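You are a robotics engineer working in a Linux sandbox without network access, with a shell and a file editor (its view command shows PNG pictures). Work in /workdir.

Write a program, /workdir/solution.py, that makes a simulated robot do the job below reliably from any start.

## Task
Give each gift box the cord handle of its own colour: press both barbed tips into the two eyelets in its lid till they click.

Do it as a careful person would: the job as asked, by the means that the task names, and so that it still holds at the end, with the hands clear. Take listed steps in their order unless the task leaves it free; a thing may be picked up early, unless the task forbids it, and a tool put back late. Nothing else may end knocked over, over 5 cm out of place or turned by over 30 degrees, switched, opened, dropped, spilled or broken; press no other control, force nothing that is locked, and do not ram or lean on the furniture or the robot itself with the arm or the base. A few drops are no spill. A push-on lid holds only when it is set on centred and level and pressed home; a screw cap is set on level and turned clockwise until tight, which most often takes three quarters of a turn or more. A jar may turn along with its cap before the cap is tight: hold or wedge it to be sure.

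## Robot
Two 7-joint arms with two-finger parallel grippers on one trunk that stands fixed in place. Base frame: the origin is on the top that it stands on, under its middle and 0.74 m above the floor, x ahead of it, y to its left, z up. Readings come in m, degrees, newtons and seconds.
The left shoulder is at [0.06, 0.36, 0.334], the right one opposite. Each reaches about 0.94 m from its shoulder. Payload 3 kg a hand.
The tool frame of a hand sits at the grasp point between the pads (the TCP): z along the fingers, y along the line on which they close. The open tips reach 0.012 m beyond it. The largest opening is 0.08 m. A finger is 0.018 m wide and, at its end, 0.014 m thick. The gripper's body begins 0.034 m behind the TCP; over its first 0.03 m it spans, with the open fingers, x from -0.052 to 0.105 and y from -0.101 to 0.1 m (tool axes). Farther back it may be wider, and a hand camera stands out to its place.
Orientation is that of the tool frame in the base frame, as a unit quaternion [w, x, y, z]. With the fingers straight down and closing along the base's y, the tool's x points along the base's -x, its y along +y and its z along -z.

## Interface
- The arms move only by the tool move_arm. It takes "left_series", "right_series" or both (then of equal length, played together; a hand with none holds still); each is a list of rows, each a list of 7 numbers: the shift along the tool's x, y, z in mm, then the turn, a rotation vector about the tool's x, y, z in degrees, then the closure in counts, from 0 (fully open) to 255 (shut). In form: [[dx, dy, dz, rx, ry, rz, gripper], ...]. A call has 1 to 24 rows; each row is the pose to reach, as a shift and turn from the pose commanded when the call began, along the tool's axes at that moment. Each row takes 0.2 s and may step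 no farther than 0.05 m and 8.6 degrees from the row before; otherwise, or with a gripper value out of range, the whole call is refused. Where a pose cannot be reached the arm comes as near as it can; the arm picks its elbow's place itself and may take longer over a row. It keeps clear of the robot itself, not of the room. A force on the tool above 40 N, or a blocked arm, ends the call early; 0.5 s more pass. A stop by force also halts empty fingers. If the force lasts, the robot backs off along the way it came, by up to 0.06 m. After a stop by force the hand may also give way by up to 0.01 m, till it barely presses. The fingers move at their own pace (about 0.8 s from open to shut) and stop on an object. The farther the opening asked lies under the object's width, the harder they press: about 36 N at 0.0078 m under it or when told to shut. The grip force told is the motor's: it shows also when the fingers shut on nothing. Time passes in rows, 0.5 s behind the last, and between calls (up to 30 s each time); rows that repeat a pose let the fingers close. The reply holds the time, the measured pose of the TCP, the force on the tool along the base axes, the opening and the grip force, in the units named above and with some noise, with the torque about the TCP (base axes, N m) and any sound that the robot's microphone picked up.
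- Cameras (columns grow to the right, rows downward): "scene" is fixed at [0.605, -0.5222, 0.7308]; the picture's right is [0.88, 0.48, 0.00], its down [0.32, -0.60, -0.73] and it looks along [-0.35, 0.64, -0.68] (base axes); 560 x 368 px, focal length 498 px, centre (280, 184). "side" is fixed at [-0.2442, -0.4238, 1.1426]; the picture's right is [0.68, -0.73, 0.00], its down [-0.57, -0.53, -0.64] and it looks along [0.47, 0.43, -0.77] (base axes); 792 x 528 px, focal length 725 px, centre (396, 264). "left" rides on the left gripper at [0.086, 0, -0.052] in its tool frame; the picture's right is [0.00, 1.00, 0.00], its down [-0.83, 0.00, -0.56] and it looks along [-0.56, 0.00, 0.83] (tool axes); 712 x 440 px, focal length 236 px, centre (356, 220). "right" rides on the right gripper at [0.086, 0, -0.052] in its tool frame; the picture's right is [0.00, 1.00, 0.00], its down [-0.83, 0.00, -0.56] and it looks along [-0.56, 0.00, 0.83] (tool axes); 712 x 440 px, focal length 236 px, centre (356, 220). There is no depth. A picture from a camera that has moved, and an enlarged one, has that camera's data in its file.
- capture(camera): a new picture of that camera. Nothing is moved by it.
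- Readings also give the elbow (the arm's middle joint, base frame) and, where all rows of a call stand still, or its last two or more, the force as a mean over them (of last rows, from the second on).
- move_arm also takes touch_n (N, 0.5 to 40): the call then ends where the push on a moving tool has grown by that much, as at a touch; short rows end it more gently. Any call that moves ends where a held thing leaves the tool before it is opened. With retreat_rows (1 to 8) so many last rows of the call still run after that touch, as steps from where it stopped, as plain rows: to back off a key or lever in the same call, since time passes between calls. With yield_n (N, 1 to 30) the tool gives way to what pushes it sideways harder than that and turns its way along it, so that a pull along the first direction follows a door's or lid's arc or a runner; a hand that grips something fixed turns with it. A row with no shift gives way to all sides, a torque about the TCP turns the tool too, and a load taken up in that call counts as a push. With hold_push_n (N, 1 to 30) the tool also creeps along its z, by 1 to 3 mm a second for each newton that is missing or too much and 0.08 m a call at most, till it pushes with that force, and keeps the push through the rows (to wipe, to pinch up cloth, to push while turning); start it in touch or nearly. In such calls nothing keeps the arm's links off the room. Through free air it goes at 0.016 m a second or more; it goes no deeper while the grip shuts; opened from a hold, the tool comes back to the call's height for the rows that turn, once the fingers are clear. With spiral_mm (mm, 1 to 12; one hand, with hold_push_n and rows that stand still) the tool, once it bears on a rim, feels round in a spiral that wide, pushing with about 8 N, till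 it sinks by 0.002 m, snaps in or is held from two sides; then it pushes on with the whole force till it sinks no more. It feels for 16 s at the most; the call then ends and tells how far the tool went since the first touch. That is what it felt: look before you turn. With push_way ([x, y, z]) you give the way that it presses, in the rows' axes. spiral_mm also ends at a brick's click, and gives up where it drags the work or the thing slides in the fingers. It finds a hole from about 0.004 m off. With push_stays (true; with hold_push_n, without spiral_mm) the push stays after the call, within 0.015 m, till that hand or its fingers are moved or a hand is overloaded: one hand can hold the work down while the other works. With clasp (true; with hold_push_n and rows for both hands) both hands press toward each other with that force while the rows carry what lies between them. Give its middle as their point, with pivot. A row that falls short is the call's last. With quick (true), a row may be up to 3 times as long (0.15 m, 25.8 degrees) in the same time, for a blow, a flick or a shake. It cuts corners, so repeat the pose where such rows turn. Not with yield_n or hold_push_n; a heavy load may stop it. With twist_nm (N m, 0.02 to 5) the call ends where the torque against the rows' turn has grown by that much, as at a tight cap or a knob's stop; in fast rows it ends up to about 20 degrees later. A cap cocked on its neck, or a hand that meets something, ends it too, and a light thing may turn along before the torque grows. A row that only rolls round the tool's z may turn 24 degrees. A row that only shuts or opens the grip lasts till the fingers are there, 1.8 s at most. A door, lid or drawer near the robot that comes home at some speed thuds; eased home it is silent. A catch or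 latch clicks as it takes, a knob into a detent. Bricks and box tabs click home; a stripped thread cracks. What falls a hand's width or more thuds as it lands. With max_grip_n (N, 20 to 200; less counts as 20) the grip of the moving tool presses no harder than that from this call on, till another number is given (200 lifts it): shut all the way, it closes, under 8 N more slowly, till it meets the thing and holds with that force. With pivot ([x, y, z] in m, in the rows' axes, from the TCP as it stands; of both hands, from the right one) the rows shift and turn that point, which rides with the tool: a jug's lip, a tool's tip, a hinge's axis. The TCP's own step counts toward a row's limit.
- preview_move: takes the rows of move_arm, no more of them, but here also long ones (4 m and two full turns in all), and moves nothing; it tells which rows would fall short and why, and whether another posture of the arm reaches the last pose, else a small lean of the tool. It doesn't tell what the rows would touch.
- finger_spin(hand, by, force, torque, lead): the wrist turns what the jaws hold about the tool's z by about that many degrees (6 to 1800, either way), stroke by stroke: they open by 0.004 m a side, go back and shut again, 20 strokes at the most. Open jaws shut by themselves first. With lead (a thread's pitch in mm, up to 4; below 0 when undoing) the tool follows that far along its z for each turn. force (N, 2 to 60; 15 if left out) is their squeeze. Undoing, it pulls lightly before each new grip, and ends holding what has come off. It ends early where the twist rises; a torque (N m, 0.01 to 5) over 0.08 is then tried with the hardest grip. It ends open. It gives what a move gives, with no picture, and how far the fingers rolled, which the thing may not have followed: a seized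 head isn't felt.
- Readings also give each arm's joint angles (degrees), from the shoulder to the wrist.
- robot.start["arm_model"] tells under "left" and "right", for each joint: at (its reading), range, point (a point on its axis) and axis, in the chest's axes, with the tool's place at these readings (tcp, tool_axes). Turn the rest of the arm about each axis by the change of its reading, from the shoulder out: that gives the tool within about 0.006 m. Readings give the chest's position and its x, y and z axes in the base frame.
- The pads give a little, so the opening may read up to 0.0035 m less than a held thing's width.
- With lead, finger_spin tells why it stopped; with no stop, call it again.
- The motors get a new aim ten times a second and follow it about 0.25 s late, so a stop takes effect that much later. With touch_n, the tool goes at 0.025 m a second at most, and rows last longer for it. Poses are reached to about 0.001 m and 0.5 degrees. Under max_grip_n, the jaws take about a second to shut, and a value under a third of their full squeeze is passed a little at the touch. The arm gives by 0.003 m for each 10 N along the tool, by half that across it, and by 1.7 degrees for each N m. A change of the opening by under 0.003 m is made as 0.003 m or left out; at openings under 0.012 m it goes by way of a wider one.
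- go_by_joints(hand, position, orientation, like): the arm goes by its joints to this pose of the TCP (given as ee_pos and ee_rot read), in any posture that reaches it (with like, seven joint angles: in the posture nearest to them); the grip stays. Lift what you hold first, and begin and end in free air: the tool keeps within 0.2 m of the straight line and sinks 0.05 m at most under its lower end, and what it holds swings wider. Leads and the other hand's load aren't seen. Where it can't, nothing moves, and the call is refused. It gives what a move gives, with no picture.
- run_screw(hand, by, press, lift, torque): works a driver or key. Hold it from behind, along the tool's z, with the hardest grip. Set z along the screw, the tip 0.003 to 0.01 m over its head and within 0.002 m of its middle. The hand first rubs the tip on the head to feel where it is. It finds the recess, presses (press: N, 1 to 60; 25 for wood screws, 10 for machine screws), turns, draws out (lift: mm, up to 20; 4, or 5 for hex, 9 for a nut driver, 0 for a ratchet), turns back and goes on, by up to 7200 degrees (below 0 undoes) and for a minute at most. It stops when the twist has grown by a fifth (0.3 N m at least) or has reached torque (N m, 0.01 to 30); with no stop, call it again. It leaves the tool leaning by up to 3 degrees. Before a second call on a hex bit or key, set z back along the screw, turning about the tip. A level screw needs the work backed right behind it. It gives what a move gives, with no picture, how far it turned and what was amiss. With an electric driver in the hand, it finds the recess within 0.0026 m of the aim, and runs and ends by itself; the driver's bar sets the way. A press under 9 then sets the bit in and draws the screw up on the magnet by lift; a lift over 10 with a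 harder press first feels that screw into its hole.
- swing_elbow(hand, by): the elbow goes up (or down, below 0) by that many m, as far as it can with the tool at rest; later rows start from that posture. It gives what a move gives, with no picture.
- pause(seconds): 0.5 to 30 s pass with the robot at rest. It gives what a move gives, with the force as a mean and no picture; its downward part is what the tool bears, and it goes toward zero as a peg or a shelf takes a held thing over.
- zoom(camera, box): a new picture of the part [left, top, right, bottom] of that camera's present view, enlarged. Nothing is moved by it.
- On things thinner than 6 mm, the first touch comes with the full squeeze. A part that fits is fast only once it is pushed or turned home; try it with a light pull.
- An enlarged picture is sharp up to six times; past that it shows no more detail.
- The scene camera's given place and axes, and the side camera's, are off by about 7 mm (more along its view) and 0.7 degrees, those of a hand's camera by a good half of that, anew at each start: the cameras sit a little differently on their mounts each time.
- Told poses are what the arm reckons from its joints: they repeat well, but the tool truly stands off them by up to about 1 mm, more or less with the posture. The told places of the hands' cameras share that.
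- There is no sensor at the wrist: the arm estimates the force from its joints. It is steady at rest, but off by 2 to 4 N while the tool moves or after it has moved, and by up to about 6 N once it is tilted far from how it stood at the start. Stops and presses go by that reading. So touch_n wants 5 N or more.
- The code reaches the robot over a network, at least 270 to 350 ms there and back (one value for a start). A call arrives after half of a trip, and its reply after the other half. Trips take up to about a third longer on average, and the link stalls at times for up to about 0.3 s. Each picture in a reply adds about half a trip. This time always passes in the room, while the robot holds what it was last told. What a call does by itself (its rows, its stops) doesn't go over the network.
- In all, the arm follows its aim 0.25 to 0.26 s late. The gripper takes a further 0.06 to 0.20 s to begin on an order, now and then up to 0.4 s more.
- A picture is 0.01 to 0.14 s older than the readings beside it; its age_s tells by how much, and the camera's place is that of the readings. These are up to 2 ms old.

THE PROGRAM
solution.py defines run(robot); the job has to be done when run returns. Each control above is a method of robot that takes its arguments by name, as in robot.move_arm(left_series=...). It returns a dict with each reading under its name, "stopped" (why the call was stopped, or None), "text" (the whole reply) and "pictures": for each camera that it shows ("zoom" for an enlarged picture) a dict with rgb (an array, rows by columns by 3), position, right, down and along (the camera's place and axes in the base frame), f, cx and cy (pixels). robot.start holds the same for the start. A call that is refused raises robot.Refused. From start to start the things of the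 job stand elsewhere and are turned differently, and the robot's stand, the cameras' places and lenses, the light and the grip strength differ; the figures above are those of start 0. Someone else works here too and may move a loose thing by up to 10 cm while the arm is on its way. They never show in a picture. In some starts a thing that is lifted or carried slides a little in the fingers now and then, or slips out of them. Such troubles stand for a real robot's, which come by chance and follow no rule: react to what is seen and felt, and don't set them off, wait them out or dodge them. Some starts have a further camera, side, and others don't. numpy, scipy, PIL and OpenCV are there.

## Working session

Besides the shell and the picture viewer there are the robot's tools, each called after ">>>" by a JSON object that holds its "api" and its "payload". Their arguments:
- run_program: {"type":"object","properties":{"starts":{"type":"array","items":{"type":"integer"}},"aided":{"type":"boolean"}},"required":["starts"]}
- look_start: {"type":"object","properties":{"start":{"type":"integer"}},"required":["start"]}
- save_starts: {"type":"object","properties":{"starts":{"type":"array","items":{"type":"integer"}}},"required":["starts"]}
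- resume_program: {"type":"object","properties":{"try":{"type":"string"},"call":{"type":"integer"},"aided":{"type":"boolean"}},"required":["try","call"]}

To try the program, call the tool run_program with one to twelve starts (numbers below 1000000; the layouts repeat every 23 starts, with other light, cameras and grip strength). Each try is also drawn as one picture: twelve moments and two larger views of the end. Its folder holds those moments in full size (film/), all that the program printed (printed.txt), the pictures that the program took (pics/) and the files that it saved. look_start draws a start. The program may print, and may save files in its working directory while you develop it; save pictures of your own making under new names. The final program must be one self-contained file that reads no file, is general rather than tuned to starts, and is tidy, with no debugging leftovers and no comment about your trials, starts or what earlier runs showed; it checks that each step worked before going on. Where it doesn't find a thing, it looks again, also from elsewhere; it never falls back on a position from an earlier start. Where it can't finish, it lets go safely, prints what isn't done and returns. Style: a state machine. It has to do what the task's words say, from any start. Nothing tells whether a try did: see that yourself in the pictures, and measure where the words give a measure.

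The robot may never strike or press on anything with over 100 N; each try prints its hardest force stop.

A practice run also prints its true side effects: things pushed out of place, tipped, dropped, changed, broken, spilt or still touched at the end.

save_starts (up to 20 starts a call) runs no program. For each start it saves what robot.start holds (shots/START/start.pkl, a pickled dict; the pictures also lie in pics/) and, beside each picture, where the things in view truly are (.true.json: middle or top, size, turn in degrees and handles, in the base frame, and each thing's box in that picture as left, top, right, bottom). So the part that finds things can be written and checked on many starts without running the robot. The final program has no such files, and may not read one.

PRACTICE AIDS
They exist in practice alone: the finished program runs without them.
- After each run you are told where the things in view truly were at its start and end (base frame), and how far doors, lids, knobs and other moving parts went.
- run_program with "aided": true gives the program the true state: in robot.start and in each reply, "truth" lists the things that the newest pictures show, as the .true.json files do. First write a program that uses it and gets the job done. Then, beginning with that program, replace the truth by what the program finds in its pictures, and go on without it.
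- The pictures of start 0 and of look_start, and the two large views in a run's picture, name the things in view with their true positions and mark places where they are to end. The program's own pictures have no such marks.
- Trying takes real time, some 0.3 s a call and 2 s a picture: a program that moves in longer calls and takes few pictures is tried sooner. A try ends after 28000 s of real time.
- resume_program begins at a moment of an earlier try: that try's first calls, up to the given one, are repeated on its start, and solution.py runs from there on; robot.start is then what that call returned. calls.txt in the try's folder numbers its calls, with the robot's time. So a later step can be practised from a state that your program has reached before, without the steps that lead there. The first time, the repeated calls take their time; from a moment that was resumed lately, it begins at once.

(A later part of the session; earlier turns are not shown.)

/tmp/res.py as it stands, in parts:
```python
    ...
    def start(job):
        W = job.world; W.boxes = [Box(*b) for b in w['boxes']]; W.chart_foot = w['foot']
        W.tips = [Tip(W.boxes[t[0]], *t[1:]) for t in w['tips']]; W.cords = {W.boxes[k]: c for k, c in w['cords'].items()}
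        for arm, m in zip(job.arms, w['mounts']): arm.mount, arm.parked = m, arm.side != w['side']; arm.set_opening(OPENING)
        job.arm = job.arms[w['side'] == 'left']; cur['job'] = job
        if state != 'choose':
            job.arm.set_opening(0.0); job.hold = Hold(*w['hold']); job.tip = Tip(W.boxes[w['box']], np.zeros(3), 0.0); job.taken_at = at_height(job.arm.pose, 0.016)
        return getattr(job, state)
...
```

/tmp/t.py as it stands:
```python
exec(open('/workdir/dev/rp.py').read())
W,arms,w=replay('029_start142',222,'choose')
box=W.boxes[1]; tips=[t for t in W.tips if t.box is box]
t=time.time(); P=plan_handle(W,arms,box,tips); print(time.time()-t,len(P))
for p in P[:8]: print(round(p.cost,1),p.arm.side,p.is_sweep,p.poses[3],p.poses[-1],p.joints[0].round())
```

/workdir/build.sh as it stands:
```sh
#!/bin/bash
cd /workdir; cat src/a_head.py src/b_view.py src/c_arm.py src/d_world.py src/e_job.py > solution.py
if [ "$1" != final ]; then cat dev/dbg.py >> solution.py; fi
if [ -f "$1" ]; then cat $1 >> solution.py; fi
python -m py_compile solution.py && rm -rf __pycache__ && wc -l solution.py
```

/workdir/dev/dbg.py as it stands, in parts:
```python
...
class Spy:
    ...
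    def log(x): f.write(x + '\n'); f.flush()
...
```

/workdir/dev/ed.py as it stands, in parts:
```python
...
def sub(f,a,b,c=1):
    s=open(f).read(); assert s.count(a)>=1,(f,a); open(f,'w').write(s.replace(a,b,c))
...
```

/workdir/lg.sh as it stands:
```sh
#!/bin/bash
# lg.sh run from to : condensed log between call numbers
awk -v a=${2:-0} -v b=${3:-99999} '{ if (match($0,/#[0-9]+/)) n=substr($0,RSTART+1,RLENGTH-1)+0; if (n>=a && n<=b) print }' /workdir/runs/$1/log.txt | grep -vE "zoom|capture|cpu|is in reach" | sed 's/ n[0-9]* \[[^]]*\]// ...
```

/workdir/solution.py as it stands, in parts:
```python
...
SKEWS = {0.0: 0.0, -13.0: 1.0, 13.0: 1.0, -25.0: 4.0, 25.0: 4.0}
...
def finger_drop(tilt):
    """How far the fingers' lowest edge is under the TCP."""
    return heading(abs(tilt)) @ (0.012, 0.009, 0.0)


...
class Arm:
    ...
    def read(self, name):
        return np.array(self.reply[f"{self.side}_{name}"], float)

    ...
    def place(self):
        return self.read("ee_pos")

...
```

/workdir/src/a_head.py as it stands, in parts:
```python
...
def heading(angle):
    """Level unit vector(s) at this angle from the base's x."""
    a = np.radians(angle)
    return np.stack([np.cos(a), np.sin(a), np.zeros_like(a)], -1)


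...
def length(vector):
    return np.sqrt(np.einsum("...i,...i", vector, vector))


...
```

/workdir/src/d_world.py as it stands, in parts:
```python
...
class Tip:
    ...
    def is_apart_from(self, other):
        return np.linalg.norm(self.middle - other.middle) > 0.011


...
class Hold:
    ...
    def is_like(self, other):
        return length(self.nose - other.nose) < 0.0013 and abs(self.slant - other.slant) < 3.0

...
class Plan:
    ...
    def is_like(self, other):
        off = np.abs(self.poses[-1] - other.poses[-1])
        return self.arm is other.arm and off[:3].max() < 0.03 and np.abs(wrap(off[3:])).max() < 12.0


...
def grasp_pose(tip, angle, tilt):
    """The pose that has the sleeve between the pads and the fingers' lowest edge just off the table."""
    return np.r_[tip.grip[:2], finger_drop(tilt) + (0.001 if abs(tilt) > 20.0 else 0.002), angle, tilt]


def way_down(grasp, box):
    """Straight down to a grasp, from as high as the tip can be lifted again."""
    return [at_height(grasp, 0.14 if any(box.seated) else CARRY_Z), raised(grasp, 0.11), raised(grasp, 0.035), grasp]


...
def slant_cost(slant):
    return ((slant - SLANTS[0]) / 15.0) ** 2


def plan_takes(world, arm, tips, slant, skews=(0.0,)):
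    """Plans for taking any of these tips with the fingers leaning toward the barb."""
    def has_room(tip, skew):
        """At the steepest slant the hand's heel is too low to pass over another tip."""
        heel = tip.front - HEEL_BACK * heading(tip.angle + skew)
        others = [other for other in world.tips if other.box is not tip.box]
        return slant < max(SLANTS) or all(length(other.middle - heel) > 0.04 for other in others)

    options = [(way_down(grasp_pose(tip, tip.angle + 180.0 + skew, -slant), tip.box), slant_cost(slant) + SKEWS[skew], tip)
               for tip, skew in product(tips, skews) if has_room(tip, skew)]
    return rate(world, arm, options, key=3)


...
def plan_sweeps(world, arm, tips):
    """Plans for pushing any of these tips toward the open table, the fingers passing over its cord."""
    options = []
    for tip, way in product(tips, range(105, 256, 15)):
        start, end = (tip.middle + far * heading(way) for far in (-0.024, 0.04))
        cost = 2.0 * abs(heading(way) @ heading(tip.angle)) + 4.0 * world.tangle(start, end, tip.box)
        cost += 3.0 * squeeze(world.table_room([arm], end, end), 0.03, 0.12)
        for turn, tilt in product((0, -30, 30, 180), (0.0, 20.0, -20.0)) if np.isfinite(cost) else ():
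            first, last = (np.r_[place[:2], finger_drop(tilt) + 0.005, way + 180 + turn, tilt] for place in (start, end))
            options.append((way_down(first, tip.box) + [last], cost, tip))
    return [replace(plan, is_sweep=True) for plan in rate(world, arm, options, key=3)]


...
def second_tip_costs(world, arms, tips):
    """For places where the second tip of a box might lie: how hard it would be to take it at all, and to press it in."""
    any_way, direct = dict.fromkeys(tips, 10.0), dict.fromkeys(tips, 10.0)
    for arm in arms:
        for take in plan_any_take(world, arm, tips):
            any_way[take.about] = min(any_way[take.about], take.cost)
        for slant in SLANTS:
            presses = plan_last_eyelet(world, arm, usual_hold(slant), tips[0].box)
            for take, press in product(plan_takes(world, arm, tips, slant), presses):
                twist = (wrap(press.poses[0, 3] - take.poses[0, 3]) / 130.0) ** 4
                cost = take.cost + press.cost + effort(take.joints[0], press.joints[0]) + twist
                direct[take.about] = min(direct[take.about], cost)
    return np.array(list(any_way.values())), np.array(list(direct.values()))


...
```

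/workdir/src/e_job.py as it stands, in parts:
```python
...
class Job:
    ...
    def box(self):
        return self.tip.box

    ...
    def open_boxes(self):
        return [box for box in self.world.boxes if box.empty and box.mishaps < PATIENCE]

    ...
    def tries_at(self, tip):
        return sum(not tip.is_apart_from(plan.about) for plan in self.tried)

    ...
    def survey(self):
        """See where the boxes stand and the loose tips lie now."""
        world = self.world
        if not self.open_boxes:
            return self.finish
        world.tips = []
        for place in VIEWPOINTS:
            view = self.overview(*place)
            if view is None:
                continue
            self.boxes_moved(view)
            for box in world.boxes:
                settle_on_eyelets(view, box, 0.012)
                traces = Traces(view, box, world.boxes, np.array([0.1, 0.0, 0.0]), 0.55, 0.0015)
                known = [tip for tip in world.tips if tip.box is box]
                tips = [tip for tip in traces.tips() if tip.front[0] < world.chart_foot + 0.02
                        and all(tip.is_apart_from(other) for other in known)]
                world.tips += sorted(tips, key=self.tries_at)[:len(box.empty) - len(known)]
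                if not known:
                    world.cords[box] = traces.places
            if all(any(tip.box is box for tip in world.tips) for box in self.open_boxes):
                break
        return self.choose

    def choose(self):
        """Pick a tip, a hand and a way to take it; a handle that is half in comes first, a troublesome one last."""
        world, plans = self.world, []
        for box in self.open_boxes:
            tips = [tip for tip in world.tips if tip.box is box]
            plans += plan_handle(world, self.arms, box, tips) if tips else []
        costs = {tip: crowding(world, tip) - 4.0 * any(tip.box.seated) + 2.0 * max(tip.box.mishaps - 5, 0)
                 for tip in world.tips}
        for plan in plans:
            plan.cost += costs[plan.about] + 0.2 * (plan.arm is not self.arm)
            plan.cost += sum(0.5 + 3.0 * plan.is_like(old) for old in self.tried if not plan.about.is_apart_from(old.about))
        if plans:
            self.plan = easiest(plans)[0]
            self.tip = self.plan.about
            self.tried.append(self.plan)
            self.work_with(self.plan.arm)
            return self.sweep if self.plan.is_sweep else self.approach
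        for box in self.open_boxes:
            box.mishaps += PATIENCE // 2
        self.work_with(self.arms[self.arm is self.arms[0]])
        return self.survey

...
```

```bash
cd /workdir; ./lg.sh 033_start142 206 222 200 | head -30; ./build.sh
```

```text
lay_down @0.0 #206
 #207 452.4 go_by_joints l -> [ 0.2949 -0.1618 0.1198] F [ 0.4 0.7 -0.6] w 0.0113 q [ 37. 23. 24. 130. -64. 13. -112.]
 #209 454.5 move_arm l -> [ 0.2949 -0.1622 0.0415] F [ 1.2 0. -0.5] w 0.0113 q [ 46. 35. 13. 122. -86. 9. -91.]
 #210 456.4 move_arm l -> [ 0.2949 -0.1617 0.0178] F [ 0.7 -0.4 2.7] w 0.0113 q [ 47. 38. 12. 120. -89. 9. -88.]
 plan left hue -17 cost 8.6 first [ 0.295 -0.162 0.12 490. -22.206] last [ 0.298 -0.168 0.14 490. -36. ] about 
regrip @456.4 #210
 #211 458.1 move_arm l -> [ 0.2949 -0.1618 0.0178] F [ 1.2 -0.1 2.5] w 0.0183 q [ 47. 38. 12. 120. -89. 9. -88.]
 #212 459.6 move_arm l -> [ 0.2985 -0.168 0.0197] F [ 1.1 -0.1 -1.1] w 0.0183 q [ 43. 39. 19. 118. -131. 19. -47.]
 tip [ 0.3104 -0.1824 0.0063] -> along 1.0 side 0.8 turn -29 s1.29
 #214 461.7 move_arm l -> [ 0.2991 -0.1721 0.0164] F [ 0.6 0.1 -0.4] w 0.0183 q [ 44. 40. 18. 117. -130. 18. -49.]
grasp @461.7 #214
 #215 463.6 move_arm l -> [ 0.2992 -0.1722 0.0167] F [ 0.6 -0.2 -0.2] w 0.0111 q [ 44. 40. 18. 117. -130. 18. -49.]
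 #216 465.3 move_arm l -> [ 0.2992 -0.1722 0.0166] F [ 0.4 0. -0.3] w 0.0183 q [ 44. 40. 18. 117. -130. 18. -49.]
 #217 467.0 move_arm l -> [ 0.2992 -0.1722 0.0166] F [ 0.6 0. -0.2] w 0.0109 q [ 44. 40. 18. 117. -130. 18. -49.]
 #218 468.1 move_arm l -> [ 0.2994 -0.1713 0.0497] F [ 1. -0.8 -1.2] w 0.0109 q [ 44. 35. 17. 120. -125. 16. -52.]
 hold [16.6538 0. 24.7141] 35.8 -> [20.7355 -1.9522 25.6471] 34.2 y-1.4
carry @468.1 #219
 #220 472.0 move_arm l -> [ 0.2993 -0.1712 0.1302] F [ 0.3 0.9 -0.5] w 0.0109 q [ 46. 23. 14. 125. -108. 10. -68.]
 hold [20.7355 -1.9522 25.6471] 34.2 -> [20.6805 -1.609 25.5831] 34.2 y-1.1
 #222 478.1 go_by_joints l -> [ 0.3626 -0.1034 0.1706] F [ 1. -1.5 -0.6] w 0.0109 q [ 76. 13. -22. 132. -119. 13. -132.]
1888 solution.py
```

>>> {"api": "run_program", "payload": {"starts": [170,171,172,184,185,186,187,188,189,190,192,211], "aided": true}}

```text
start 170: the program ran to its end; ended at 552 s after 297 calls; force stops 0; side effects: none; picture: runs/034_start170/film.png
truly, at the start (base frame, m): purple cord handle middle [0.32, -0.095, 0.003]; purple cord tip middle [0.377, -0.045, 0.007], turned -72.0 degrees; purple cord tip middle [0.396, -0.102, 0.007], turned -72.0 degrees; pink cord handle middle [0.195, -0.179, 0.003]; pink cord tip middle [0.247, -0.124, 0.007], turned -66.0 degrees; pink cord tip middle [0.271, -0.179, 0.007], turned -66.0 degrees; green cord handle middle [0.154, 0.114, 0.003]; green cord tip middle [0.229, 0.105, 0.007], turned -120.0 degrees; green cord tip middle [0.199, 0.053, 0.007], turned -120.0 degrees; handle chart middle [0.618, 0.031, 0.113], turned -90.0 degrees; purple gift box middle [0.45, 0.166, 0.03], turned -116.0 degrees; green gift box middle [0.421, -0.229, 0.03],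 turned -70.0 degrees; pink gift box middle [0.453, -0.005, 0.03], turned -93.0 degrees; green webbing roll middle [0.625, -0.48, 0.013], turned -90.0 degrees; purple cord spool middle [0.635, 0.43, 0.045], turned -90.0 degrees
truly, at the end (base frame, m): purple cord handle middle [0.48, 0.155, 0.061]; purple cord tip middle [0.465, 0.199, 0.066], turned 27.0 degrees; purple cord tip middle [0.434, 0.134, 0.066], turned 38.0 degrees; pink cord handle middle [0.468, -0.014, 0.072]; pink cord tip middle [0.451, -0.041, 0.066], turned 62.0 degrees; pink cord tip middle [0.454, 0.031, 0.066], turned 29.0 degrees; green cord handle middle [0.449, -0.217, 0.065]; green cord tip middle [0.433, -0.263, 0.066], turned 178.0 degrees; green cord tip middle [0.409, -0.195, 0.066], turned -60.0 degrees
551 s ScagClumPo ScagClubmPo ScagClumPo ScagClubmPo ScagClumPo ScagCLRgClubmPo SF [2, 2, 2]

start 171: the program ran to its end; ended at 557 s after 315 calls; force stops 0; side effects: none; picture: runs/034_start171/film.png
truly, at the start (base frame, m): purple cord handle middle [0.257, -0.049, 0.003]; purple cord tip middle [0.332, -0.037, 0.007], turned -104.0 degrees; purple cord tip middle [0.318, -0.095, 0.007], turned -104.0 degrees; pink cord handle middle [0.173, -0.149, 0.003]; pink cord tip middle [0.231, -0.099, 0.007], turned -72.0 degrees; pink cord tip middle [0.249, -0.157, 0.007], turned -72.0 degrees; green cord handle middle [0.25, 0.036, 0.003]; green cord tip middle [0.287, 0.102, 0.007], turned -52.0 degrees; green cord tip middle [0.324, 0.055, 0.007], turned -52.0 degrees; purple gift box middle [0.446, 0.182, 0.03], turned -118.0 degrees; green gift box middle [0.468, -0.194, 0.03], turned -94.0 degrees; handle chart middle [0.614, -0.018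, 0.113], turned -91.0 degrees; purple cord spool middle [0.635, 0.43, 0.045], turned -90.0 degrees; green webbing roll middle [0.625, -0.48, 0.013], turned -90.0 degrees; pink gift box middle [0.427, -0.043, 0.03], turned -113.0 degrees
truly, at the end (base frame, m): purple cord handle middle [0.477, 0.181, 0.066]; purple cord tip middle [0.429, 0.15, 0.066], turned -151.0 degrees; purple cord tip middle [0.463, 0.214, 0.066], turned 11.0 degrees; pink cord handle middle [0.457, -0.047, 0.066]; pink cord tip middle [0.413, -0.077, 0.066], turned -169.0 degrees; pink cord tip middle [0.441, -0.01, 0.066], turned -41.0 degrees; green cord handle middle [0.482, -0.2, 0.076]; green cord tip middle [0.47, -0.159, 0.066], turned 139.0 degrees; green cord tip middle [0.466, -0.23, 0.066], turned 42.0 degrees
557 s ScagClumPo ScagCLRgClubmPo ScagClumPo ScagCLRgClubmPo ScagClumPo ScagClubmPo SF [2, 2, 2]

start 172: the program ran to its end; ended at 647 s after 334 calls; force stops 0; side effects: none; picture: runs/034_start172/film.png
truly, at the start (base frame, m): purple cord handle middle [0.265, 0.048, 0.003]; purple cord tip middle [0.339, 0.062, 0.007], turned -102.0 degrees; purple cord tip middle [0.326, 0.003, 0.007], turned -102.0 degrees; pink cord handle middle [0.219, -0.096, 0.003]; pink cord tip middle [0.289, -0.068, 0.007], turned -91.0 degrees; pink cord tip middle [0.288, -0.128, 0.007], turned -91.0 degrees; green cord handle middle [0.187, 0.163, 0.003]; green cord tip middle [0.261, 0.179, 0.007], turned -101.0 degrees; green cord tip middle [0.249, 0.12, 0.007], turned -101.0 degrees; handle chart middle [0.624, 0.049, 0.113], turned -87.0 degrees; purple gift box middle [0.453, 0.222, 0.03], turned -117.0 degrees; purple cord spool middle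 [0.635, 0.48, 0.045], turned -90.0 degrees; green gift box middle [0.447, -0.123, 0.03], turned -80.0 degrees; pink gift box middle [0.46, 0.029, 0.03], turned -94.0 degrees; green webbing roll middle [0.625, -0.43, 0.013], turned -90.0 degrees
truly, at the end (base frame, m): purple cord handle middle [0.484, 0.214, 0.063]; purple cord tip middle [0.437, 0.19, 0.066], turned 151.0 degrees; purple cord tip middle [0.469, 0.254, 0.066], turned -77.0 degrees; pink cord handle middle [0.492, 0.036, 0.063]; pink cord tip middle [0.463, 0.066, 0.066], turned 107.0 degrees; pink cord tip middle [0.458, -0.007, 0.066], turned 42.0 degrees; green cord handle middle [0.478, -0.119, 0.062]; green cord tip middle [0.441, -0.088, 0.066], turned 152.0 degrees; green cord tip middle [0.453, -0.158, 0.066], turned 158.0 degrees
647 s ScagClumPo ScagClumPo ScagClubmPo ScagCCo ScagCLRgClubmPo ScagClumPo ScagCLRgClubmPo SF [2, 2, 2]

start 184: the program ran to its end; ended at 633 s after 326 calls; force stops 0; side effects: none; picture: runs/034_start184/film.png
truly, at the start (base frame, m): purple cord handle middle [0.228, 0.011, 0.003]; purple cord tip middle [0.293, 0.051, 0.007], turned -81.0 degrees; purple cord tip middle [0.302, -0.008, 0.007], turned -81.0 degrees; pink cord handle middle [0.237, -0.12, 0.003]; pink cord tip middle [0.296, -0.073, 0.007], turned -75.0 degrees; pink cord tip middle [0.312, -0.131, 0.007], turned -75.0 degrees; green cord handle middle [0.24, 0.312, 0.003]; green cord tip middle [0.316, 0.306, 0.007], turned -118.0 degrees; green cord tip middle [0.288, 0.253, 0.007], turned -118.0 degrees; handle chart middle [0.613, 0.127, 0.113], turned -92.0 degrees; green gift box middle [0.445, -0.124, 0.03], turned -117.0 degrees; purple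 gift box middle [0.449, 0.236, 0.03], turned -78.0 degrees; purple cord spool middle [0.635, 0.53, 0.045], turned -90.0 degrees; pink gift box middle [0.435, 0.044, 0.03], turned -84.0 degrees; green webbing roll middle [0.625, -0.38, 0.013], turned -90.0 degrees
truly, at the end (base frame, m): purple cord handle middle [0.463, 0.244, 0.076]; purple cord tip middle [0.442, 0.272, 0.066], turned 132.0 degrees; purple cord tip middle [0.457, 0.201, 0.066], turned 20.0 degrees; pink cord handle middle [0.438, 0.039, 0.074]; pink cord tip middle [0.432, 0.079, 0.066], turned 22.0 degrees; pink cord tip middle [0.439, 0.008, 0.066], turned 53.0 degrees; green cord handle middle [0.454, -0.13, 0.07]; green cord tip middle [0.461, -0.092, 0.066], turned -142.0 degrees; green cord tip middle [0.429, -0.156, 0.066], turned 158.0 degrees
633 s ScagClumPXPo ScagCLRgClubmPo ScagClumPo ScagClubmPo ScagCLRgClumPo ScagClubmPo SF [2, 2, 2]

start 185: the program ran to its end; ended at 597 s after 319 calls; force stops 0; side effects: none; picture: runs/034_start185/film.png
truly, at the start (base frame, m): purple cord handle middle [0.247, -0.017, 0.003]; purple cord tip middle [0.319, -0.015, 0.007], turned -107.0 degrees; purple cord tip middle [0.301, -0.074, 0.006], turned -107.0 degrees; pink cord handle middle [0.2, -0.2, 0.003]; pink cord tip middle [0.245, -0.138, 0.007], turned -59.0 degrees; pink cord tip middle [0.275, -0.19, 0.007], turned -59.0 degrees; green cord handle middle [0.174, -0.031, 0.003]; green cord tip middle [0.213, 0.034, 0.006], turned -59.0 degrees; green cord tip middle [0.243, -0.012, 0.007], turned -66.0 degrees; green gift box middle [0.451, -0.275, 0.03], turned -104.0 degrees; green webbing roll middle [0.625, -0.53, 0.013], turned -90.0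 degrees; handle chart middle [0.616, -0.128, 0.113], turned -93.0 degrees; purple gift box middle [0.422, 0.1, 0.03], turned -62.0 degrees; pink gift box middle [0.414, -0.056, 0.03], turned -79.0 degrees; purple cord spool middle [0.635, 0.38, 0.045], turned -90.0 degrees
truly, at the end (base frame, m): purple cord handle middle [0.431, 0.116, 0.072]; purple cord tip middle [0.439, 0.068, 0.066], turned -173.0 degrees; purple cord tip middle [0.405, 0.132, 0.066], turned -38.0 degrees; pink cord handle middle [0.444, -0.042, 0.065]; pink cord tip middle [0.407, -0.02, 0.066], turned 62.0 degrees; pink cord tip middle [0.421, -0.091, 0.066], turned -168.0 degrees; green cord handle middle [0.466, -0.282, 0.077]; green cord tip middle [0.46, -0.24, 0.066], turned 140.0 degrees; green cord tip middle [0.442, -0.31, 0.066], turned 72.0 degrees
597 s ScagCLRgClumPo ScagClubmPo ScagClumPo ScagCLRgClubmPo ScagClumPo ScagClubmPo SF [2, 2, 2]

start 186: the program ran to its end; ended at 643 s after 346 calls; force stops 0; side effects: none; picture: runs/034_start186/film.png
truly, at the start (base frame, m): purple cord handle middle [0.226, -0.042, 0.003]; purple cord tip middle [0.286, 0.004, 0.007], turned -76.0 degrees; purple cord tip middle [0.301, -0.054, 0.007], turned -76.0 degrees; pink cord handle middle [0.263, -0.128, 0.003]; pink cord tip middle [0.334, -0.102, 0.007], turned -94.0 degrees; pink cord tip middle [0.331, -0.162, 0.007], turned -94.0 degrees; green cord handle middle [0.213, 0.154, 0.003]; green cord tip middle [0.281, 0.187, 0.007], turned -87.0 degrees; green cord tip middle [0.284, 0.127, 0.007], turned -87.0 degrees; handle chart middle [0.623, 0.034, 0.113], turned -93.0 degrees; green gift box middle [0.438, -0.129, 0.03], turned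 -106.0 degrees; purple gift box middle [0.468, 0.207, 0.03], turned -95.0 degrees; pink gift box middle [0.43, 0.049, 0.03], turned -108.0 degrees; purple cord spool middle [0.635, 0.48, 0.045], turned -90.0 degrees; green webbing roll middle [0.625, -0.43, 0.013], turned -90.0 degrees
truly, at the end (base frame, m): purple cord handle middle [0.476, 0.217, 0.076]; purple cord tip middle [0.471, 0.243, 0.066], turned 110.0 degrees; purple cord tip middle [0.465, 0.171, 0.066], turned 55.0 degrees; pink cord handle middle [0.453, 0.067, 0.073]; pink cord tip middle [0.419, 0.015, 0.066], turned 142.0 degrees; pink cord tip middle [0.441, 0.083, 0.066], turned -39.0 degrees; green cord handle middle [0.437, -0.128, 0.073]; green cord tip middle [0.448, -0.094, 0.066], turned 163.0 degrees; green cord tip middle [0.428, -0.163, 0.066], turned -157.0 degrees
642 s ScagClumPo ScagClubmPo ScagCLRgClumPo ScagCLRgClubmPo ScagClumPXPXPo ScagCLRgClubmPo SF [2, 2, 2]

start 187: the program ran to its end; ended at 544 s after 286 calls; force stops 0; side effects: none; picture: runs/034_start187/film.png
truly, at the start (base frame, m): purple cord handle middle [0.209, 0.035, 0.003]; purple cord tip middle [0.265, 0.085, 0.007], turned -72.0 degrees; purple cord tip middle [0.284, 0.029, 0.007], turned -72.0 degrees; pink cord handle middle [0.202, -0.114, 0.003]; pink cord tip middle [0.278, -0.105, 0.007], turned -106.0 degrees; pink cord tip middle [0.261, -0.162, 0.007], turned -106.0 degrees; green cord handle middle [0.189, 0.175, 0.003]; green cord tip middle [0.262, 0.195, 0.007], turned -99.0 degrees; green cord tip middle [0.253, 0.135, 0.007], turned -99.0 degrees; purple cord spool middle [0.635, 0.48, 0.045], turned -90.0 degrees; handle chart middle [0.61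, -0.008, 0.113], turned -87.0 degrees; purple gift box middle [0.44, 0.228, 0.03], turned -110.0 degrees; pink gift box middle [0.416, 0.037, 0.03], turned -120.0 degrees; green gift box middle [0.425, -0.196, 0.03], turned -94.0 degrees
truly, at the end (base frame, m): purple cord handle middle [0.469, 0.217, 0.063]; purple cord tip middle [0.427, 0.195, 0.066], turned -140.0 degrees; purple cord tip middle [0.452, 0.262, 0.066], turned 2.0 degrees; pink cord handle middle [0.445, 0.031, 0.066]; pink cord tip middle [0.398, 0.006, 0.066], turned -148.0 degrees; pink cord tip middle [0.434, 0.069, 0.066], turned -27.0 degrees; green cord handle middle [0.455, -0.194, 0.063]; green cord tip middle [0.428, -0.16, 0.066], turned 152.0 degrees; green cord tip middle [0.423, -0.232, 0.066], turned -168.0 degrees
544 s ScagClumPo ScagClubmPo ScagClumPo ScagClubmPo ScagClumPo ScagClubmPo SF [2, 2, 2]

start 188: the program ran to its end; ended at 634 s after 326 calls; force stops 0; side effects: none; picture: runs/034_start188/film.png
truly, at the start (base frame, m): purple cord handle middle [0.278, -0.085, 0.003]; purple cord tip middle [0.343, -0.045, 0.007], turned -82.0 degrees; purple cord tip middle [0.351, -0.105, 0.007], turned -82.0 degrees; pink cord handle middle [0.226, -0.206, 0.003]; pink cord tip middle [0.284, -0.156, 0.007], turned -73.0 degrees; pink cord tip middle [0.302, -0.213, 0.007], turned -73.0 degrees; green cord handle middle [0.181, 0.021, 0.003]; green cord tip middle [0.254, 0.043, 0.007], turned -96.0 degrees; green cord tip middle [0.247, -0.017, 0.007], turned -96.0 degrees; green gift box middle [0.432, -0.234, 0.03], turned -76.0 degrees; handle chart middle [0.617, -0.124, 0.113], turned -94.0 degrees; purple cord spool middle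 [0.635, 0.38, 0.045], turned -90.0 degrees; purple gift box middle [0.421, 0.094, 0.03], turned -95.0 degrees; pink gift box middle [0.431, -0.077, 0.03], turned -92.0 degrees; green webbing roll middle [0.625, -0.53, 0.013], turned -90.0 degrees
truly, at the end (base frame, m): purple cord handle middle [0.453, 0.09, 0.062]; purple cord tip middle [0.419, 0.058, 0.066], turned -98.0 degrees; purple cord tip middle [0.424, 0.13, 0.066], turned 21.0 degrees; pink cord handle middle [0.448, -0.075, 0.075]; pink cord tip middle [0.432, -0.041, 0.066], turned 48.0 degrees; pink cord tip middle [0.43, -0.113, 0.066], turned 63.0 degrees; green cord handle middle [0.462, -0.227, 0.064]; green cord tip middle [0.441, -0.269, 0.066], turned 170.0 degrees; green cord tip middle [0.423, -0.2, 0.066], turned -50.0 degrees
633 s ScagClumPo ScagClubmPXPo ScacagCLRgClumPo ScagCLRgClubmPo ScagClumPo ScagClubmPo SF [2, 2, 2]

start 189: the program ran to its end; ended at 671 s after 372 calls; force stops 0; side effects: none; picture: runs/034_start189/film.png
truly, at the start (base frame, m): purple cord handle middle [0.163, -0.056, 0.003]; purple cord tip middle [0.212, 0.001, 0.007], turned -64.0 degrees; purple cord tip middle [0.238, -0.052, 0.007], turned -64.0 degrees; pink cord handle middle [0.031, -0.139, 0.003]; pink cord tip middle [0.1, -0.106, 0.007], turned -88.0 degrees; pink cord tip middle [0.102, -0.166, 0.007], turned -88.0 degrees; green cord handle middle [0.13, 0.116, 0.003]; green cord tip middle [0.167, 0.183, 0.007], turned -52.0 degrees; green cord tip middle [0.204, 0.136, 0.007], turned -52.0 degrees; purple cord spool middle [0.535, 0.43, 0.045], turned -90.0 degrees; green gift box middle [0.338, -0.206, 0.03], turned -83.0 degrees; handle chart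 middle [0.527, 0.024, 0.113], turned -89.0 degrees; pink gift box middle [0.347, -0.05, 0.03], turned -106.0 degrees; purple gift box middle [0.317, 0.124, 0.03], turned -87.0 degrees; green webbing roll middle [0.525, -0.48, 0.013], turned -90.0 degrees
truly, at the end (base frame, m): purple cord handle middle [0.348, 0.125, 0.061]; purple cord tip middle [0.316, 0.16, 0.066], turned 137.0 degrees; purple cord tip middle [0.319, 0.088, 0.066], turned 141.0 degrees; pink cord handle middle [0.361, -0.058, 0.076]; pink cord tip middle [0.337, -0.085, 0.066], turned 2.0 degrees; pink cord tip middle [0.357, -0.015, 0.066], turned -8.0 degrees; green cord handle middle [0.371, -0.214, 0.063]; green cord tip middle [0.342, -0.241, 0.066], turned 117.0 degrees; green cord tip middle [0.334, -0.17, 0.066], turned 28.0 degrees
671 s ScagClumPo ScagClubmPo ScagCLRgClumPo ScagCLRgClubmPo ScacagCLRgClumPo ScagCLRgClubmPo SF [2, 2, 2]

start 190: the program ran to its end; ended at 520 s after 288 calls; force stops 0; side effects: none; picture: runs/034_start190/film.png
truly, at the start (base frame, m): purple cord handle middle [0.263, -0.09, 0.003]; purple cord tip middle [0.338, -0.092, 0.007], turned -115.0 degrees; purple cord tip middle [0.313, -0.147, 0.007], turned -115.0 degrees; pink cord handle middle [0.137, -0.154, 0.003]; pink cord tip middle [0.208, -0.126, 0.007], turned -92.0 degrees; pink cord tip middle [0.206, -0.186, 0.007], turned -92.0 degrees; green cord handle middle [0.257, 0.071, 0.003]; green cord tip middle [0.331, 0.086, 0.007], turned -102.0 degrees; green cord tip middle [0.319, 0.027, 0.007], turned -102.0 degrees; handle chart middle [0.618, 0.012, 0.113], turned -92.0 degrees; green gift box middle [0.406, -0.279, 0.03], turned -93.0 degrees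; green webbing roll middle [0.625, -0.53, 0.013], turned -90.0 degrees; purple gift box middle [0.449, 0.097, 0.03], turned -68.0 degrees; purple cord spool middle [0.635, 0.38, 0.045], turned -90.0 degrees; pink gift box middle [0.439, -0.093, 0.03], turned -71.0 degrees
truly, at the end (base frame, m): purple cord handle middle [0.479, 0.103, 0.064]; purple cord tip middle [0.462, 0.063, 0.066], turned -162.0 degrees; purple cord tip middle [0.436, 0.13, 0.066], turned -4.0 degrees; pink cord handle middle [0.472, -0.098, 0.065]; pink cord tip middle [0.427, -0.059, 0.066], turned 43.0 degrees; pink cord tip middle [0.45, -0.127, 0.066], turned -94.0 degrees; green cord handle middle [0.384, -0.282, 0.073]; green cord tip middle [0.404, -0.315, 0.066], turned -76.0 degrees; green cord tip middle [0.408, -0.243, 0.066], turned 20.0 degrees
520 s ScagClumPo ScagClubmPo ScagClumPo ScagClubmPo ScagClumPo ScagClubmPo SF [2, 2, 2]

start 192: the program ran to its end; ended at 716 s after 399 calls; force stops 0; side effects: none; picture: runs/034_start192/film.png
truly, at the start (base frame, m): purple cord handle middle [0.135, -0.011, 0.003]; purple cord tip middle [0.197, 0.039, 0.006], turned -80.0 degrees; purple cord tip middle [0.208, -0.025, 0.006], turned -81.0 degrees; pink cord handle middle [0.093, -0.055, 0.003]; pink cord tip middle [0.153, -0.003, 0.006], turned -61.0 degrees; pink cord tip middle [0.164, -0.059, 0.006], turned -70.0 degrees; green cord handle middle [0.179, 0.12, 0.003]; green cord tip middle [0.242, 0.163, 0.007], turned -79.0 degrees; green cord tip middle [0.253, 0.104, 0.007], turned -79.0 degrees; handle chart middle [0.524, 0.123, 0.113], turned -89.0 degrees; purple cord spool middle [0.535, 0.53, 0.045], turned -90.0 degrees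; green gift box middle [0.328, -0.054, 0.03], turned -86.0 degrees; pink gift box middle [0.345, 0.085, 0.03], turned -90.0 degrees; purple gift box middle [0.352, 0.25, 0.03], turned -96.0 degrees
truly, at the end (base frame, m): purple cord handle middle [0.385, 0.26, 0.062]; purple cord tip middle [0.348, 0.215, 0.066], turned 152.0 degrees; purple cord tip middle [0.355, 0.286, 0.066], turned 62.0 degrees; pink cord handle middle [0.359, 0.093, 0.072]; pink cord tip middle [0.346, 0.049, 0.066], turned 62.0 degrees; pink cord tip middle [0.345, 0.122, 0.066], turned 118.0 degrees; green cord handle middle [0.307, -0.066, 0.073]; green cord tip middle [0.328, -0.09, 0.066], turned -126.0 degrees; green cord tip middle [0.325, -0.018, 0.066], turned 27.0 degrees
716 s ScagClumPo ScagCLRgClubmPXPo ScagCLRgClumPo ScagCLRgClubmPo ScagCLRgClumPo ScagCLRgClubmPo SF [2, 2, 2]

start 211: the program ran to its end; ended at 653 s after 330 calls; force stops 0; side effects: none; picture: runs/034_start211/film.png
truly, at the start (base frame, m): purple cord handle middle [0.278, -0.085, 0.003]; purple cord tip middle [0.343, -0.045, 0.007], turned -82.0 degrees; purple cord tip middle [0.351, -0.105, 0.007], turned -82.0 degrees; pink cord handle middle [0.226, -0.205, 0.003]; pink cord tip middle [0.284, -0.156, 0.007], turned -72.0 degrees; pink cord tip middle [0.302, -0.213, 0.007], turned -72.0 degrees; green cord handle middle [0.181, 0.021, 0.003]; green cord tip middle [0.254, 0.043, 0.007], turned -96.0 degrees; green cord tip middle [0.247, -0.017, 0.007], turned -96.0 degrees; purple gift box middle [0.421, 0.095, 0.03], turned -95.0 degrees; green gift box middle [0.432, -0.234, 0.03], turned -76.0 degrees; green webbing roll middle [0.625, -0.53, 0.013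], turned -90.0 degrees; handle chart middle [0.617, -0.124, 0.113], turned -94.0 degrees; pink gift box middle [0.431, -0.077, 0.03], turned -92.0 degrees; purple cord spool middle [0.635, 0.38, 0.045], turned -90.0 degrees
truly, at the end (base frame, m): purple cord handle middle [0.439, 0.101, 0.071]; purple cord tip middle [0.424, 0.13, 0.066], turned 0.0 degrees; purple cord tip middle [0.418, 0.059, 0.066], turned -7.0 degrees; pink cord handle middle [0.422, -0.102, 0.074]; pink cord tip middle [0.433, -0.041, 0.066], turned 122.0 degrees; pink cord tip middle [0.43, -0.113, 0.066], turned 63.0 degrees; green cord handle middle [0.462, -0.227, 0.063]; green cord tip middle [0.441, -0.269, 0.066], turned 173.0 degrees; green cord tip middle [0.423, -0.199, 0.066], turned -18.0 degrees
652 s ScagClumPo ScagCLRgClubmPo ScagClumPo ScagClubmPo ScacagCLRgClumPo ScagCLRgClubmPo SF [2, 2, 2]
```

```bash
cd /workdir; grep -n "STOPPED\|REFUSED\|TRUTH" runs/034_*/log.txt | cut -c1-330 | sed 's/ n[0-9]* \[[^]]*\]//; s/q \[[^]]*\]//' | head -20; cp -r src /tmp/src_034
```

```text
runs/034_start170/log.txt:145:    #85 go_by_joints REFUSED it found no way there; nothing moved
runs/034_start172/log.txt:308:    #173 go_by_joints REFUSED it found no way there; nothing moved
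runs/034_start172/log.txt:309:    #174 369.6 go_by_joints l like [ 15.  -3.  -3. 156.  52.  55. -73.] -> [0.3474 0.2004 0.1416] F [ 0.3  0.2 -0.1] w 0.0000  STOPPED stopped (left hand): the held thing left the tool; the commanded pose is now the measured one
runs/034_start172/log.txt:567:    #307 go_by_joints REFUSED it found no way there; nothing moved
runs/034_start184/log.txt:347:    #192 go_by_joints REFUSED it found no way there; nothing moved
runs/034_start184/log.txt:541:    #297 go_by_joints REFUSED it found no way there; nothing moved
runs/034_start185/log.txt:176:    #102 go_by_joints REFUSED it found no way there; nothing moved
runs/034_start186/log.txt:68:    #44 go_by_joints REFUSED it found no way there; nothing moved
runs/034_start186/log.txt:148:    #88 go_by_joints REFUSED it found no way there; nothing moved
runs/034_start188/log.txt:546:    #298 go_by_joints REFUSED it found no way there; nothing moved
runs/034_start189/log.txt:68:    #44 go_by_joints REFUSED it found no way there; nothing moved
runs/034_start189/log.txt:150:    #89 go_by_joints REFUSED it found no way there; nothing moved
runs/034_start189/log.txt:430:    #237 go_by_joints REFUSED it found no way there; nothing moved
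runs/034_start189/log.txt:432:    #239 go_by_joints REFUSED it found no way there; nothing moved
runs/034_start189/log.txt:434:    #241 go_by_joints REFUSED it found no way there; nothing moved
runs/034_start189/log.txt:436:    #243 go_by_joints REFUSED it found no way there; nothing moved
runs/034_start189/log.txt:438:    #245 go_by_joints REFUSED it found no way there; nothing moved
runs/034_start189/log.txt:440:    #247 go_by_joints REFUSED it found no way there; nothing moved
runs/034_start189/log.txt:442:    #249 go_by_joints REFUSED it found no way there; nothing moved
runs/034_start189/log.txt:444:    #251 go_by_joints REFUSED it found no way there; nothing moved
```

```bash
cd /workdir; sed -n '418,480p' runs/034_start189/log.txt | grep -vE "zoom|capture|cpu" | sed 's/ n[0-9]* \[[^]]*\]//; s/  */ /g' | cut -c1-200
```

```text
survey @442.4 #232
 #233 444.9 go_by_joints l like [120. -1. -61. 125. -6. 57. 74.] -> [ 0.3459 -0.0854 0.2948] F [-1.7 -1. -1.1] w 0.0279 q [119. -1. -60. 125. -6. 57. 75.]
 #234 446.9 go_by_joints l like [ 76. -9. -30. 112. 10. 89. 45.] -> [ 0.363 -0.0004 0.4219] F [ 1.7 -0.2 -1.6] w 0.0279 q [ 79. -9. -33. 112. 10. 89. 46.]
 boxes -85 [0.3165 0.1252] 92.7 [1 1] m0; -25 [ 0.3444 -0.0503] 74.1 [1 1] m2; 135 [ 0.3373 -0.2061] 96.6 [0 0] m0
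 tips 135 [0.171 0.187 0.006] 39 s1.19 c0; 135 [0.208 0.14 0.006] 40 s1.18 c0
choose @446.9 #235
 #236 455.5 go_by_joints l like [ 0. -40. 0. 100. 0. 120. 0.] -> [0.2993 0.3596 0.6859] F [-0.2 1.4 -0.5] w 0.0279 q [ -0. -40. 0. 100. 0. 120. -0.]
 plan right hue 135 cost 11.6 first [ 0.156 0.175 0.34 231.864 -43. ] last [ 0.156 0.175 0.016 231.864 -43. ] about 
approach @455.5 #236
 #237 go_by_joints REFUSED it found no way there; nothing moved
 #238 458.0 go_by_joints r like [ 43. -26. -3. 120. -31. 71. -50.] -> [ 0.4743 -0.1307 0.549 ] F [0.5 0.1 0.5] w 0.0279 q [ 42. -26. -3. 120. -31. 71. -50.]
 #239 go_by_joints REFUSED it found no way there; nothing moved
 #240 460.1 go_by_joints r like [ 64. -18. -4. 130. -46. 47. -75.] -> [0.3869 0.0663 0.4567] F [-0.3 -0.4 -0.4] w 0.0279 q [ 62. -18. -2. 130. -46. 46. -75.]
 #241 go_by_joints REFUSED it found no way there; nothing moved
 #242 461.8 go_by_joints r like [ 73. -30. -4. 128. -54. 34. -88.] -> [0.2801 0.1133 0.6194] F [-1.8 -0.9 0.3] w 0.0279 q [ 74. -30. -4. 128. -54. 35. -88.]
 #243 go_by_joints REFUSED it found no way there; nothing moved
 #244 463.4 go_by_joints r like [ 79. -21. -5. 134. -58. 28. -94.] -> [0.2253 0.1661 0.4794] F [-1.5 2.6 -0.7] w 0.0279 q [ 76. -21. -2. 135. -57. 27. -94.]
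 #245 go_by_joints REFUSED it found no way there; nothing moved
 #246 464.8 go_by_joints r like [ 80. -16. -4. 138. -59. 25. -97.] -> [0.1926 0.1756 0.4093] F [0.6 0.2 0.5] w 0.0279 q [ 77. -16. -0. 138. -58. 24. -98.]
 #247 go_by_joints REFUSED it found no way there; nothing moved
 #248 467.0 go_by_joints r like [ 56. -29. -3. 132. -60. 23. -99.] -> [0.3834 0.0623 0.5945] F [-2.7 0.6 -1.2] w 0.0279 q [ 54. -29. -2. 132. -59. 22. -99.]
 #249 go_by_joints REFUSED it found no way there; nothing moved
 #250 469.4 go_by_joints r like [ 70. -20. -4. 136. -60. 22. -100.] -> [0.2836 0.1445 0.4665] F [-0.8 0. -0.9] w 0.0279 q [ 68. -20. -2. 136. -60. 22. -100.]
 #251 go_by_joints REFUSED it found no way there; nothing moved
 #252 470.9 go_by_joints r like [ 76. -16. -4. 139. -61. 22. -100.] -> [0.2219 0.1669 0.4031] F [-1.6 -0.6 -0.1] w 0.0279 q [ 74. -16. -2. 138. -60. 22. -101.]
 #253 go_by_joints REFUSED it found no way there; nothing moved
 #254 475.4 go_by_joints r like [ 0. -40. 0. 100. 0. 120. 0.] -> [ 0.2994 -0.3603 0.6858] F [ 0.4 -0.8 0.7] w 0.0279 q [ 0. -40. 0. 100. -0. 120. -0.]
 #255 go_by_joints REFUSED it found no way there; nothing moved
 #256 477.9 go_by_joints r like [ 43. -26. -3. 120. -31. 71. -50.] -> [ 0.4749 -0.1299 0.5495] F [-0.5 -1.4 0.8] w 0.0279 q [ 42. -26. -3. 120. -31. 71. -50.]
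 #257 go_by_joints REFUSED it found no way there; nothing moved
 #258 479.9 go_by_joints r like [ 64. -19. -4. 130. -46. 47. -75.] -> [0.3863 0.0672 0.4565] F [-1.4 0.7 -1.1] w 0.0279 q [ 61. -18. -2. 131. -46. 46. -75.]
 #259 go_by_joints REFUSED it found no way there; nothing moved
choose @479.9 #259
 plan right hue 135 cost 11.7 first [ 0.193 0.128 0.34 219.519 -14. ] last [ 0.193 0.128 0.016 219.519 -14. ] about 
approach @479.9 #259
 #260 487.0 go_by_joints r like [ 61. -13. 15. 135. -7. 47. -139.] -> [0.1935 0.1277 0.3399] F [-1.1 -0.1 0.6] w 0.0279 q [ 61. -13. 15. 135. -7. 46. -139.]
 #261 487.0 preview_move r every row is in reach
 #262 489.6 move_arm r -> [0.1914 0.1273 0.1257] F [-1. -0.7 -1. ] w 0.0279 q [ 59. 12. 14. 142. -35. 18. -114.]
 tip [0.2076 0.1398 0.0063] -> along 0.4 side -0.8 turn -1 s1.25
 #265 492.1 move_arm r -> [0.1942 0.1271 0.0506] F [ 0.8 -0.9 -0.2] w 0.0279 q [ 67. 25. 2. 137. -54. 10. -97.]
 tip [0.2087 0.1391 0.0063] -> along 0.0 side 0.0 turn 0 s1.22
 #267 494.9 move_arm r -> [0.1941 0.1276 0.0161] F [-0.2 0.3 -1.4] w 0.0279 q [ 73. 31. -4. 134. -58. 6. -92.]
grasp @494.9 #267
 #268 496.5 move_arm r -> [0.1938 0.1279 0.0171] F [ 0.2 -0.3 1.5] w 0.0111 q [ 73. 30. -4. 134. -58. 7. -92.]
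 #269 497.5 move_arm r -> [0.1941 0.1279 0.0491] F [-0.7 -0.2 -1. ] w 0.0111 q [ 68. 25. 2. 137. -52. 10. -98.]
 hold [27.1838 0. 17.9392] 14.1 -> [27.9595 -0.8491 18.8438] 14.1 y-1.0
carry @497.5 #270
 #271 500.9 move_arm r -> [0.1947 0.1267 0.3408] F [ 0.2 0.1 -1.1] w 0.0111 q [ 57. -14. 19. 135. -6. 47. -139.]
 hold [27.9595 -0.8491 18.8438] 14.1 -> [28.1051 -0.6708 19.0119] 14.1 y-1.1
 plan right hue 135 cost 11.7 first [ 0.193 0.128 0.34 219.519 -14. ] last [ 0.193 0.128 0.016 219.519 -14. ] about 
```

```bash
cd /workdir; ./build.sh final; awk 'length>120 {print FILENAME": "FNR": "length}' src/*.py; python - <<'EOF'
import ast,re,collections
s=open('/workdir/solution.py').read(); t=ast.parse(s)
names=set()
for n in ast.walk(t):
    if isinstance(n,(ast.FunctionDef,ast.ClassDef)): names.add(n.name)
    if isinstance(n,ast.Assign):
        for x in n.targets:
            for y in ast.walk(x):
                if isinstance(y,ast.Name): names.add(y.id)
                if isinstance(y,ast.Attribute): names.add(y.attr)
    if isinstance(n,(ast.Import,ast.ImportFrom)):
        for a in n.names: names.add(a.asname or a.name)
    if isinstance(n,ast.arg): names.add(n.arg)
c=collections.Counter(re.findall(r'\w+',s))
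print([n for n in names if c[n]<2])
# unused args / locals per function
for f in ast.walk(t):
    if isinstance(f,ast.FunctionDef):
        loads={n.id for n in ast.walk(f) if isinstance(n,ast.Name) and isinstance(n.ctx,ast.Load)}
        st={n.id for n in ast.walk(f) if isinstance(n,ast.Name) and isinstance(n.ctx,ast.Store)}|{a.arg for a in f.args.args}
        u=st-loads-{'_','self','cls'}
        if u: print(f.name,u)
EOF
```

```text
1797 solution.py
src/d_world.py: 334: 123
src/d_world.py: 355: 121
src/d_world.py: 392: 121
src/e_job.py: 268: 124
[]
```

```bash
cd /workdir; sed -n '334p;355p;392p' src/d_world.py; sed -n 268p src/e_job.py; cat > /tmp/e.py <<'EOF'
exec(open('/workdir/dev/ed.py').read())
sub(D,'''    options = [(way_down(grasp_pose(tip, tip.angle + 180.0 + skew, -slant), tip.box), slant_cost(slant) + SKEWS[skew], tip)
               for tip, skew in product(tips, skews) if has_room(tip, skew)]''','''    options = [(way_down(grasp_pose(tip, tip.angle + 180.0 + skew, -slant), tip.box),
                slant_cost(slant) + SKEWS[skew], tip) for tip, skew in product(tips, skews) if has_room(tip, skew)]''')
sub(D,'''            first, last = (np.r_[place[:2], finger_drop(tilt) + 0.005, way + 180 + turn, tilt] for place in (start, end))
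''','''            first, last = (np.r_[place[:2], finger_drop(tilt) + 0.005, way + turn, tilt] for place in (start, end))
''')
sub(D,"product((0, -30, 30, 180), (0.0, 20.0, -20.0))","product((180, 150, 210, 0), (0.0, 20.0, -20.0))")
sub(D,'''    """For places where the second tip of a box might lie: how hard it would be to take it at all, and to press it in."""''',
'''    """For places where a box's second tip might lie: how hard it would be to take it at all, and to press it in."""''')
sub(J,'''            plan.cost += costs[plan.about] + 0.2 * (plan.arm is not self.arm)
            plan.cost += sum(0.5 + 3.0 * plan.is_like(old) for old in self.tried if not plan.about.is_apart_from(old.about))
''','''            repeats = sum(0.5 + 3.0 * plan.is_like(old) for old in self.tries_at(plan.about))
            plan.cost += costs[plan.about] + repeats + 0.2 * (plan.arm is not self.arm)
''')
sub(J,'''        return sum(not tip.is_apart_from(plan.about) for plan in self.tried)''','''        return [plan for plan in self.tried if not tip.is_apart_from(plan.about)]''')
sub(J,'''sorted(tips, key=self.tries_at)[:len(box.empty) - len(known)]''','''sorted(tips, key=lambda tip: len(self.tries_at(tip)))[:len(box.empty) - len(known)]''')
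EOF
python /tmp/e.py; ./build.sh final; awk 'length>120 {print FILENAME": "FNR": "length}' src/*.py; python /tmp/t.py | head -4; grep -n "print\|open(" solution.py
```

```text
    options = [(way_down(grasp_pose(tip, tip.angle + 180.0 + skew, -slant), tip.box), slant_cost(slant) + SKEWS[skew], tip)
            first, last = (np.r_[place[:2], finger_drop(tilt) + 0.005, way + 180 + turn, tilt] for place in (start, end))
    """For places where the second tip of a box might lie: how hard it would be to take it at all, and to press it in."""
            plan.cost += sum(0.5 + 3.0 * plan.is_like(old) for old in self.tried if not plan.about.is_apart_from(old.about))
1797 solution.py
0.5932714939117432 147
12.6 right False [   0.307   -0.18     0.016 -121.143  -42.   ] [   0.307   -0.18     0.016 -121.143  -42.   ] [ 74. -22. -45. 169. 148.  12.   1.]
13.5 left True [  0.33   -0.187   0.019 360.     20.   ] [  0.266  -0.187   0.019 360.     20.   ] [ 87.  25. -22. 120. -19.  30.  84.]
13.6 left True [  0.329  -0.193   0.019 345.     20.   ] [  0.267  -0.176   0.019 345.     20.   ] [ 74.  24.  -9. 121. -28.  25.  76.]
1782:            print("Not done: no gift box was found.")
1785:                print(f"Not done: {len(box.empty)} of 2 tips aren't in the box at {box.middle[:2].round(2)}.")
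1795:            print(f"The step {state.__name__} broke off: {fault}")
```

```bash
cd /workdir; cat > /tmp/shove.py <<'EOF'

def hook(spy, cur, log, seq):
    rng = np.random.default_rng(int(spy.start['pictures']['left']['rgb'].astype(np.int64).sum() % 100000))
    done = set()
    when = {('choose', int(rng.integers(0, 3)), 'tips'), ('choose', int(rng.integers(3, 6)), 'box'), ('carry', int(rng.choice([0, 2])), 'box'), ('carry', int(rng.choice([1, 3, 5])), 'box')}
    def wrap_state(name):
        method = getattr(Job, name)
        def state(job):
            W = job.world; k = sum(sum(b.seated) for b in W.boxes)
            for ev in sorted(when - done):
                if ev[:2] == (name, k):
                    done.add(ev)
                    for _ in range(200):
                        shift = rng.uniform(0.04, 0.1) * heading(rng.uniform(60, 300))
                        box = job.box if name == 'carry' else next((b for b in job.open_boxes if any(b.seated)), job.open_boxes[0])
                        if ev[2] == 'tips' or all(length(box.middle + shift - b.middle) > 0.125 for b in W.boxes if b is not box): break
                    if ev[2] == 'tips':
                        for t in W.tips: t.front = t.front + shift
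                    else:
                        box.middle = box.middle + shift; box.angle += rng.uniform(-15, 15)
                    log(f'  SHOVE {ev} hue {box.hue} {shift}'); seq.append('<%s>' % ev[2][0])
            return method(job)
        state.__name__ = name
        setattr(Job, name, state)
    wrap_state('choose'); wrap_state('carry')
EOF
./build.sh /tmp/shove.py
```

```text
1913 solution.py
```

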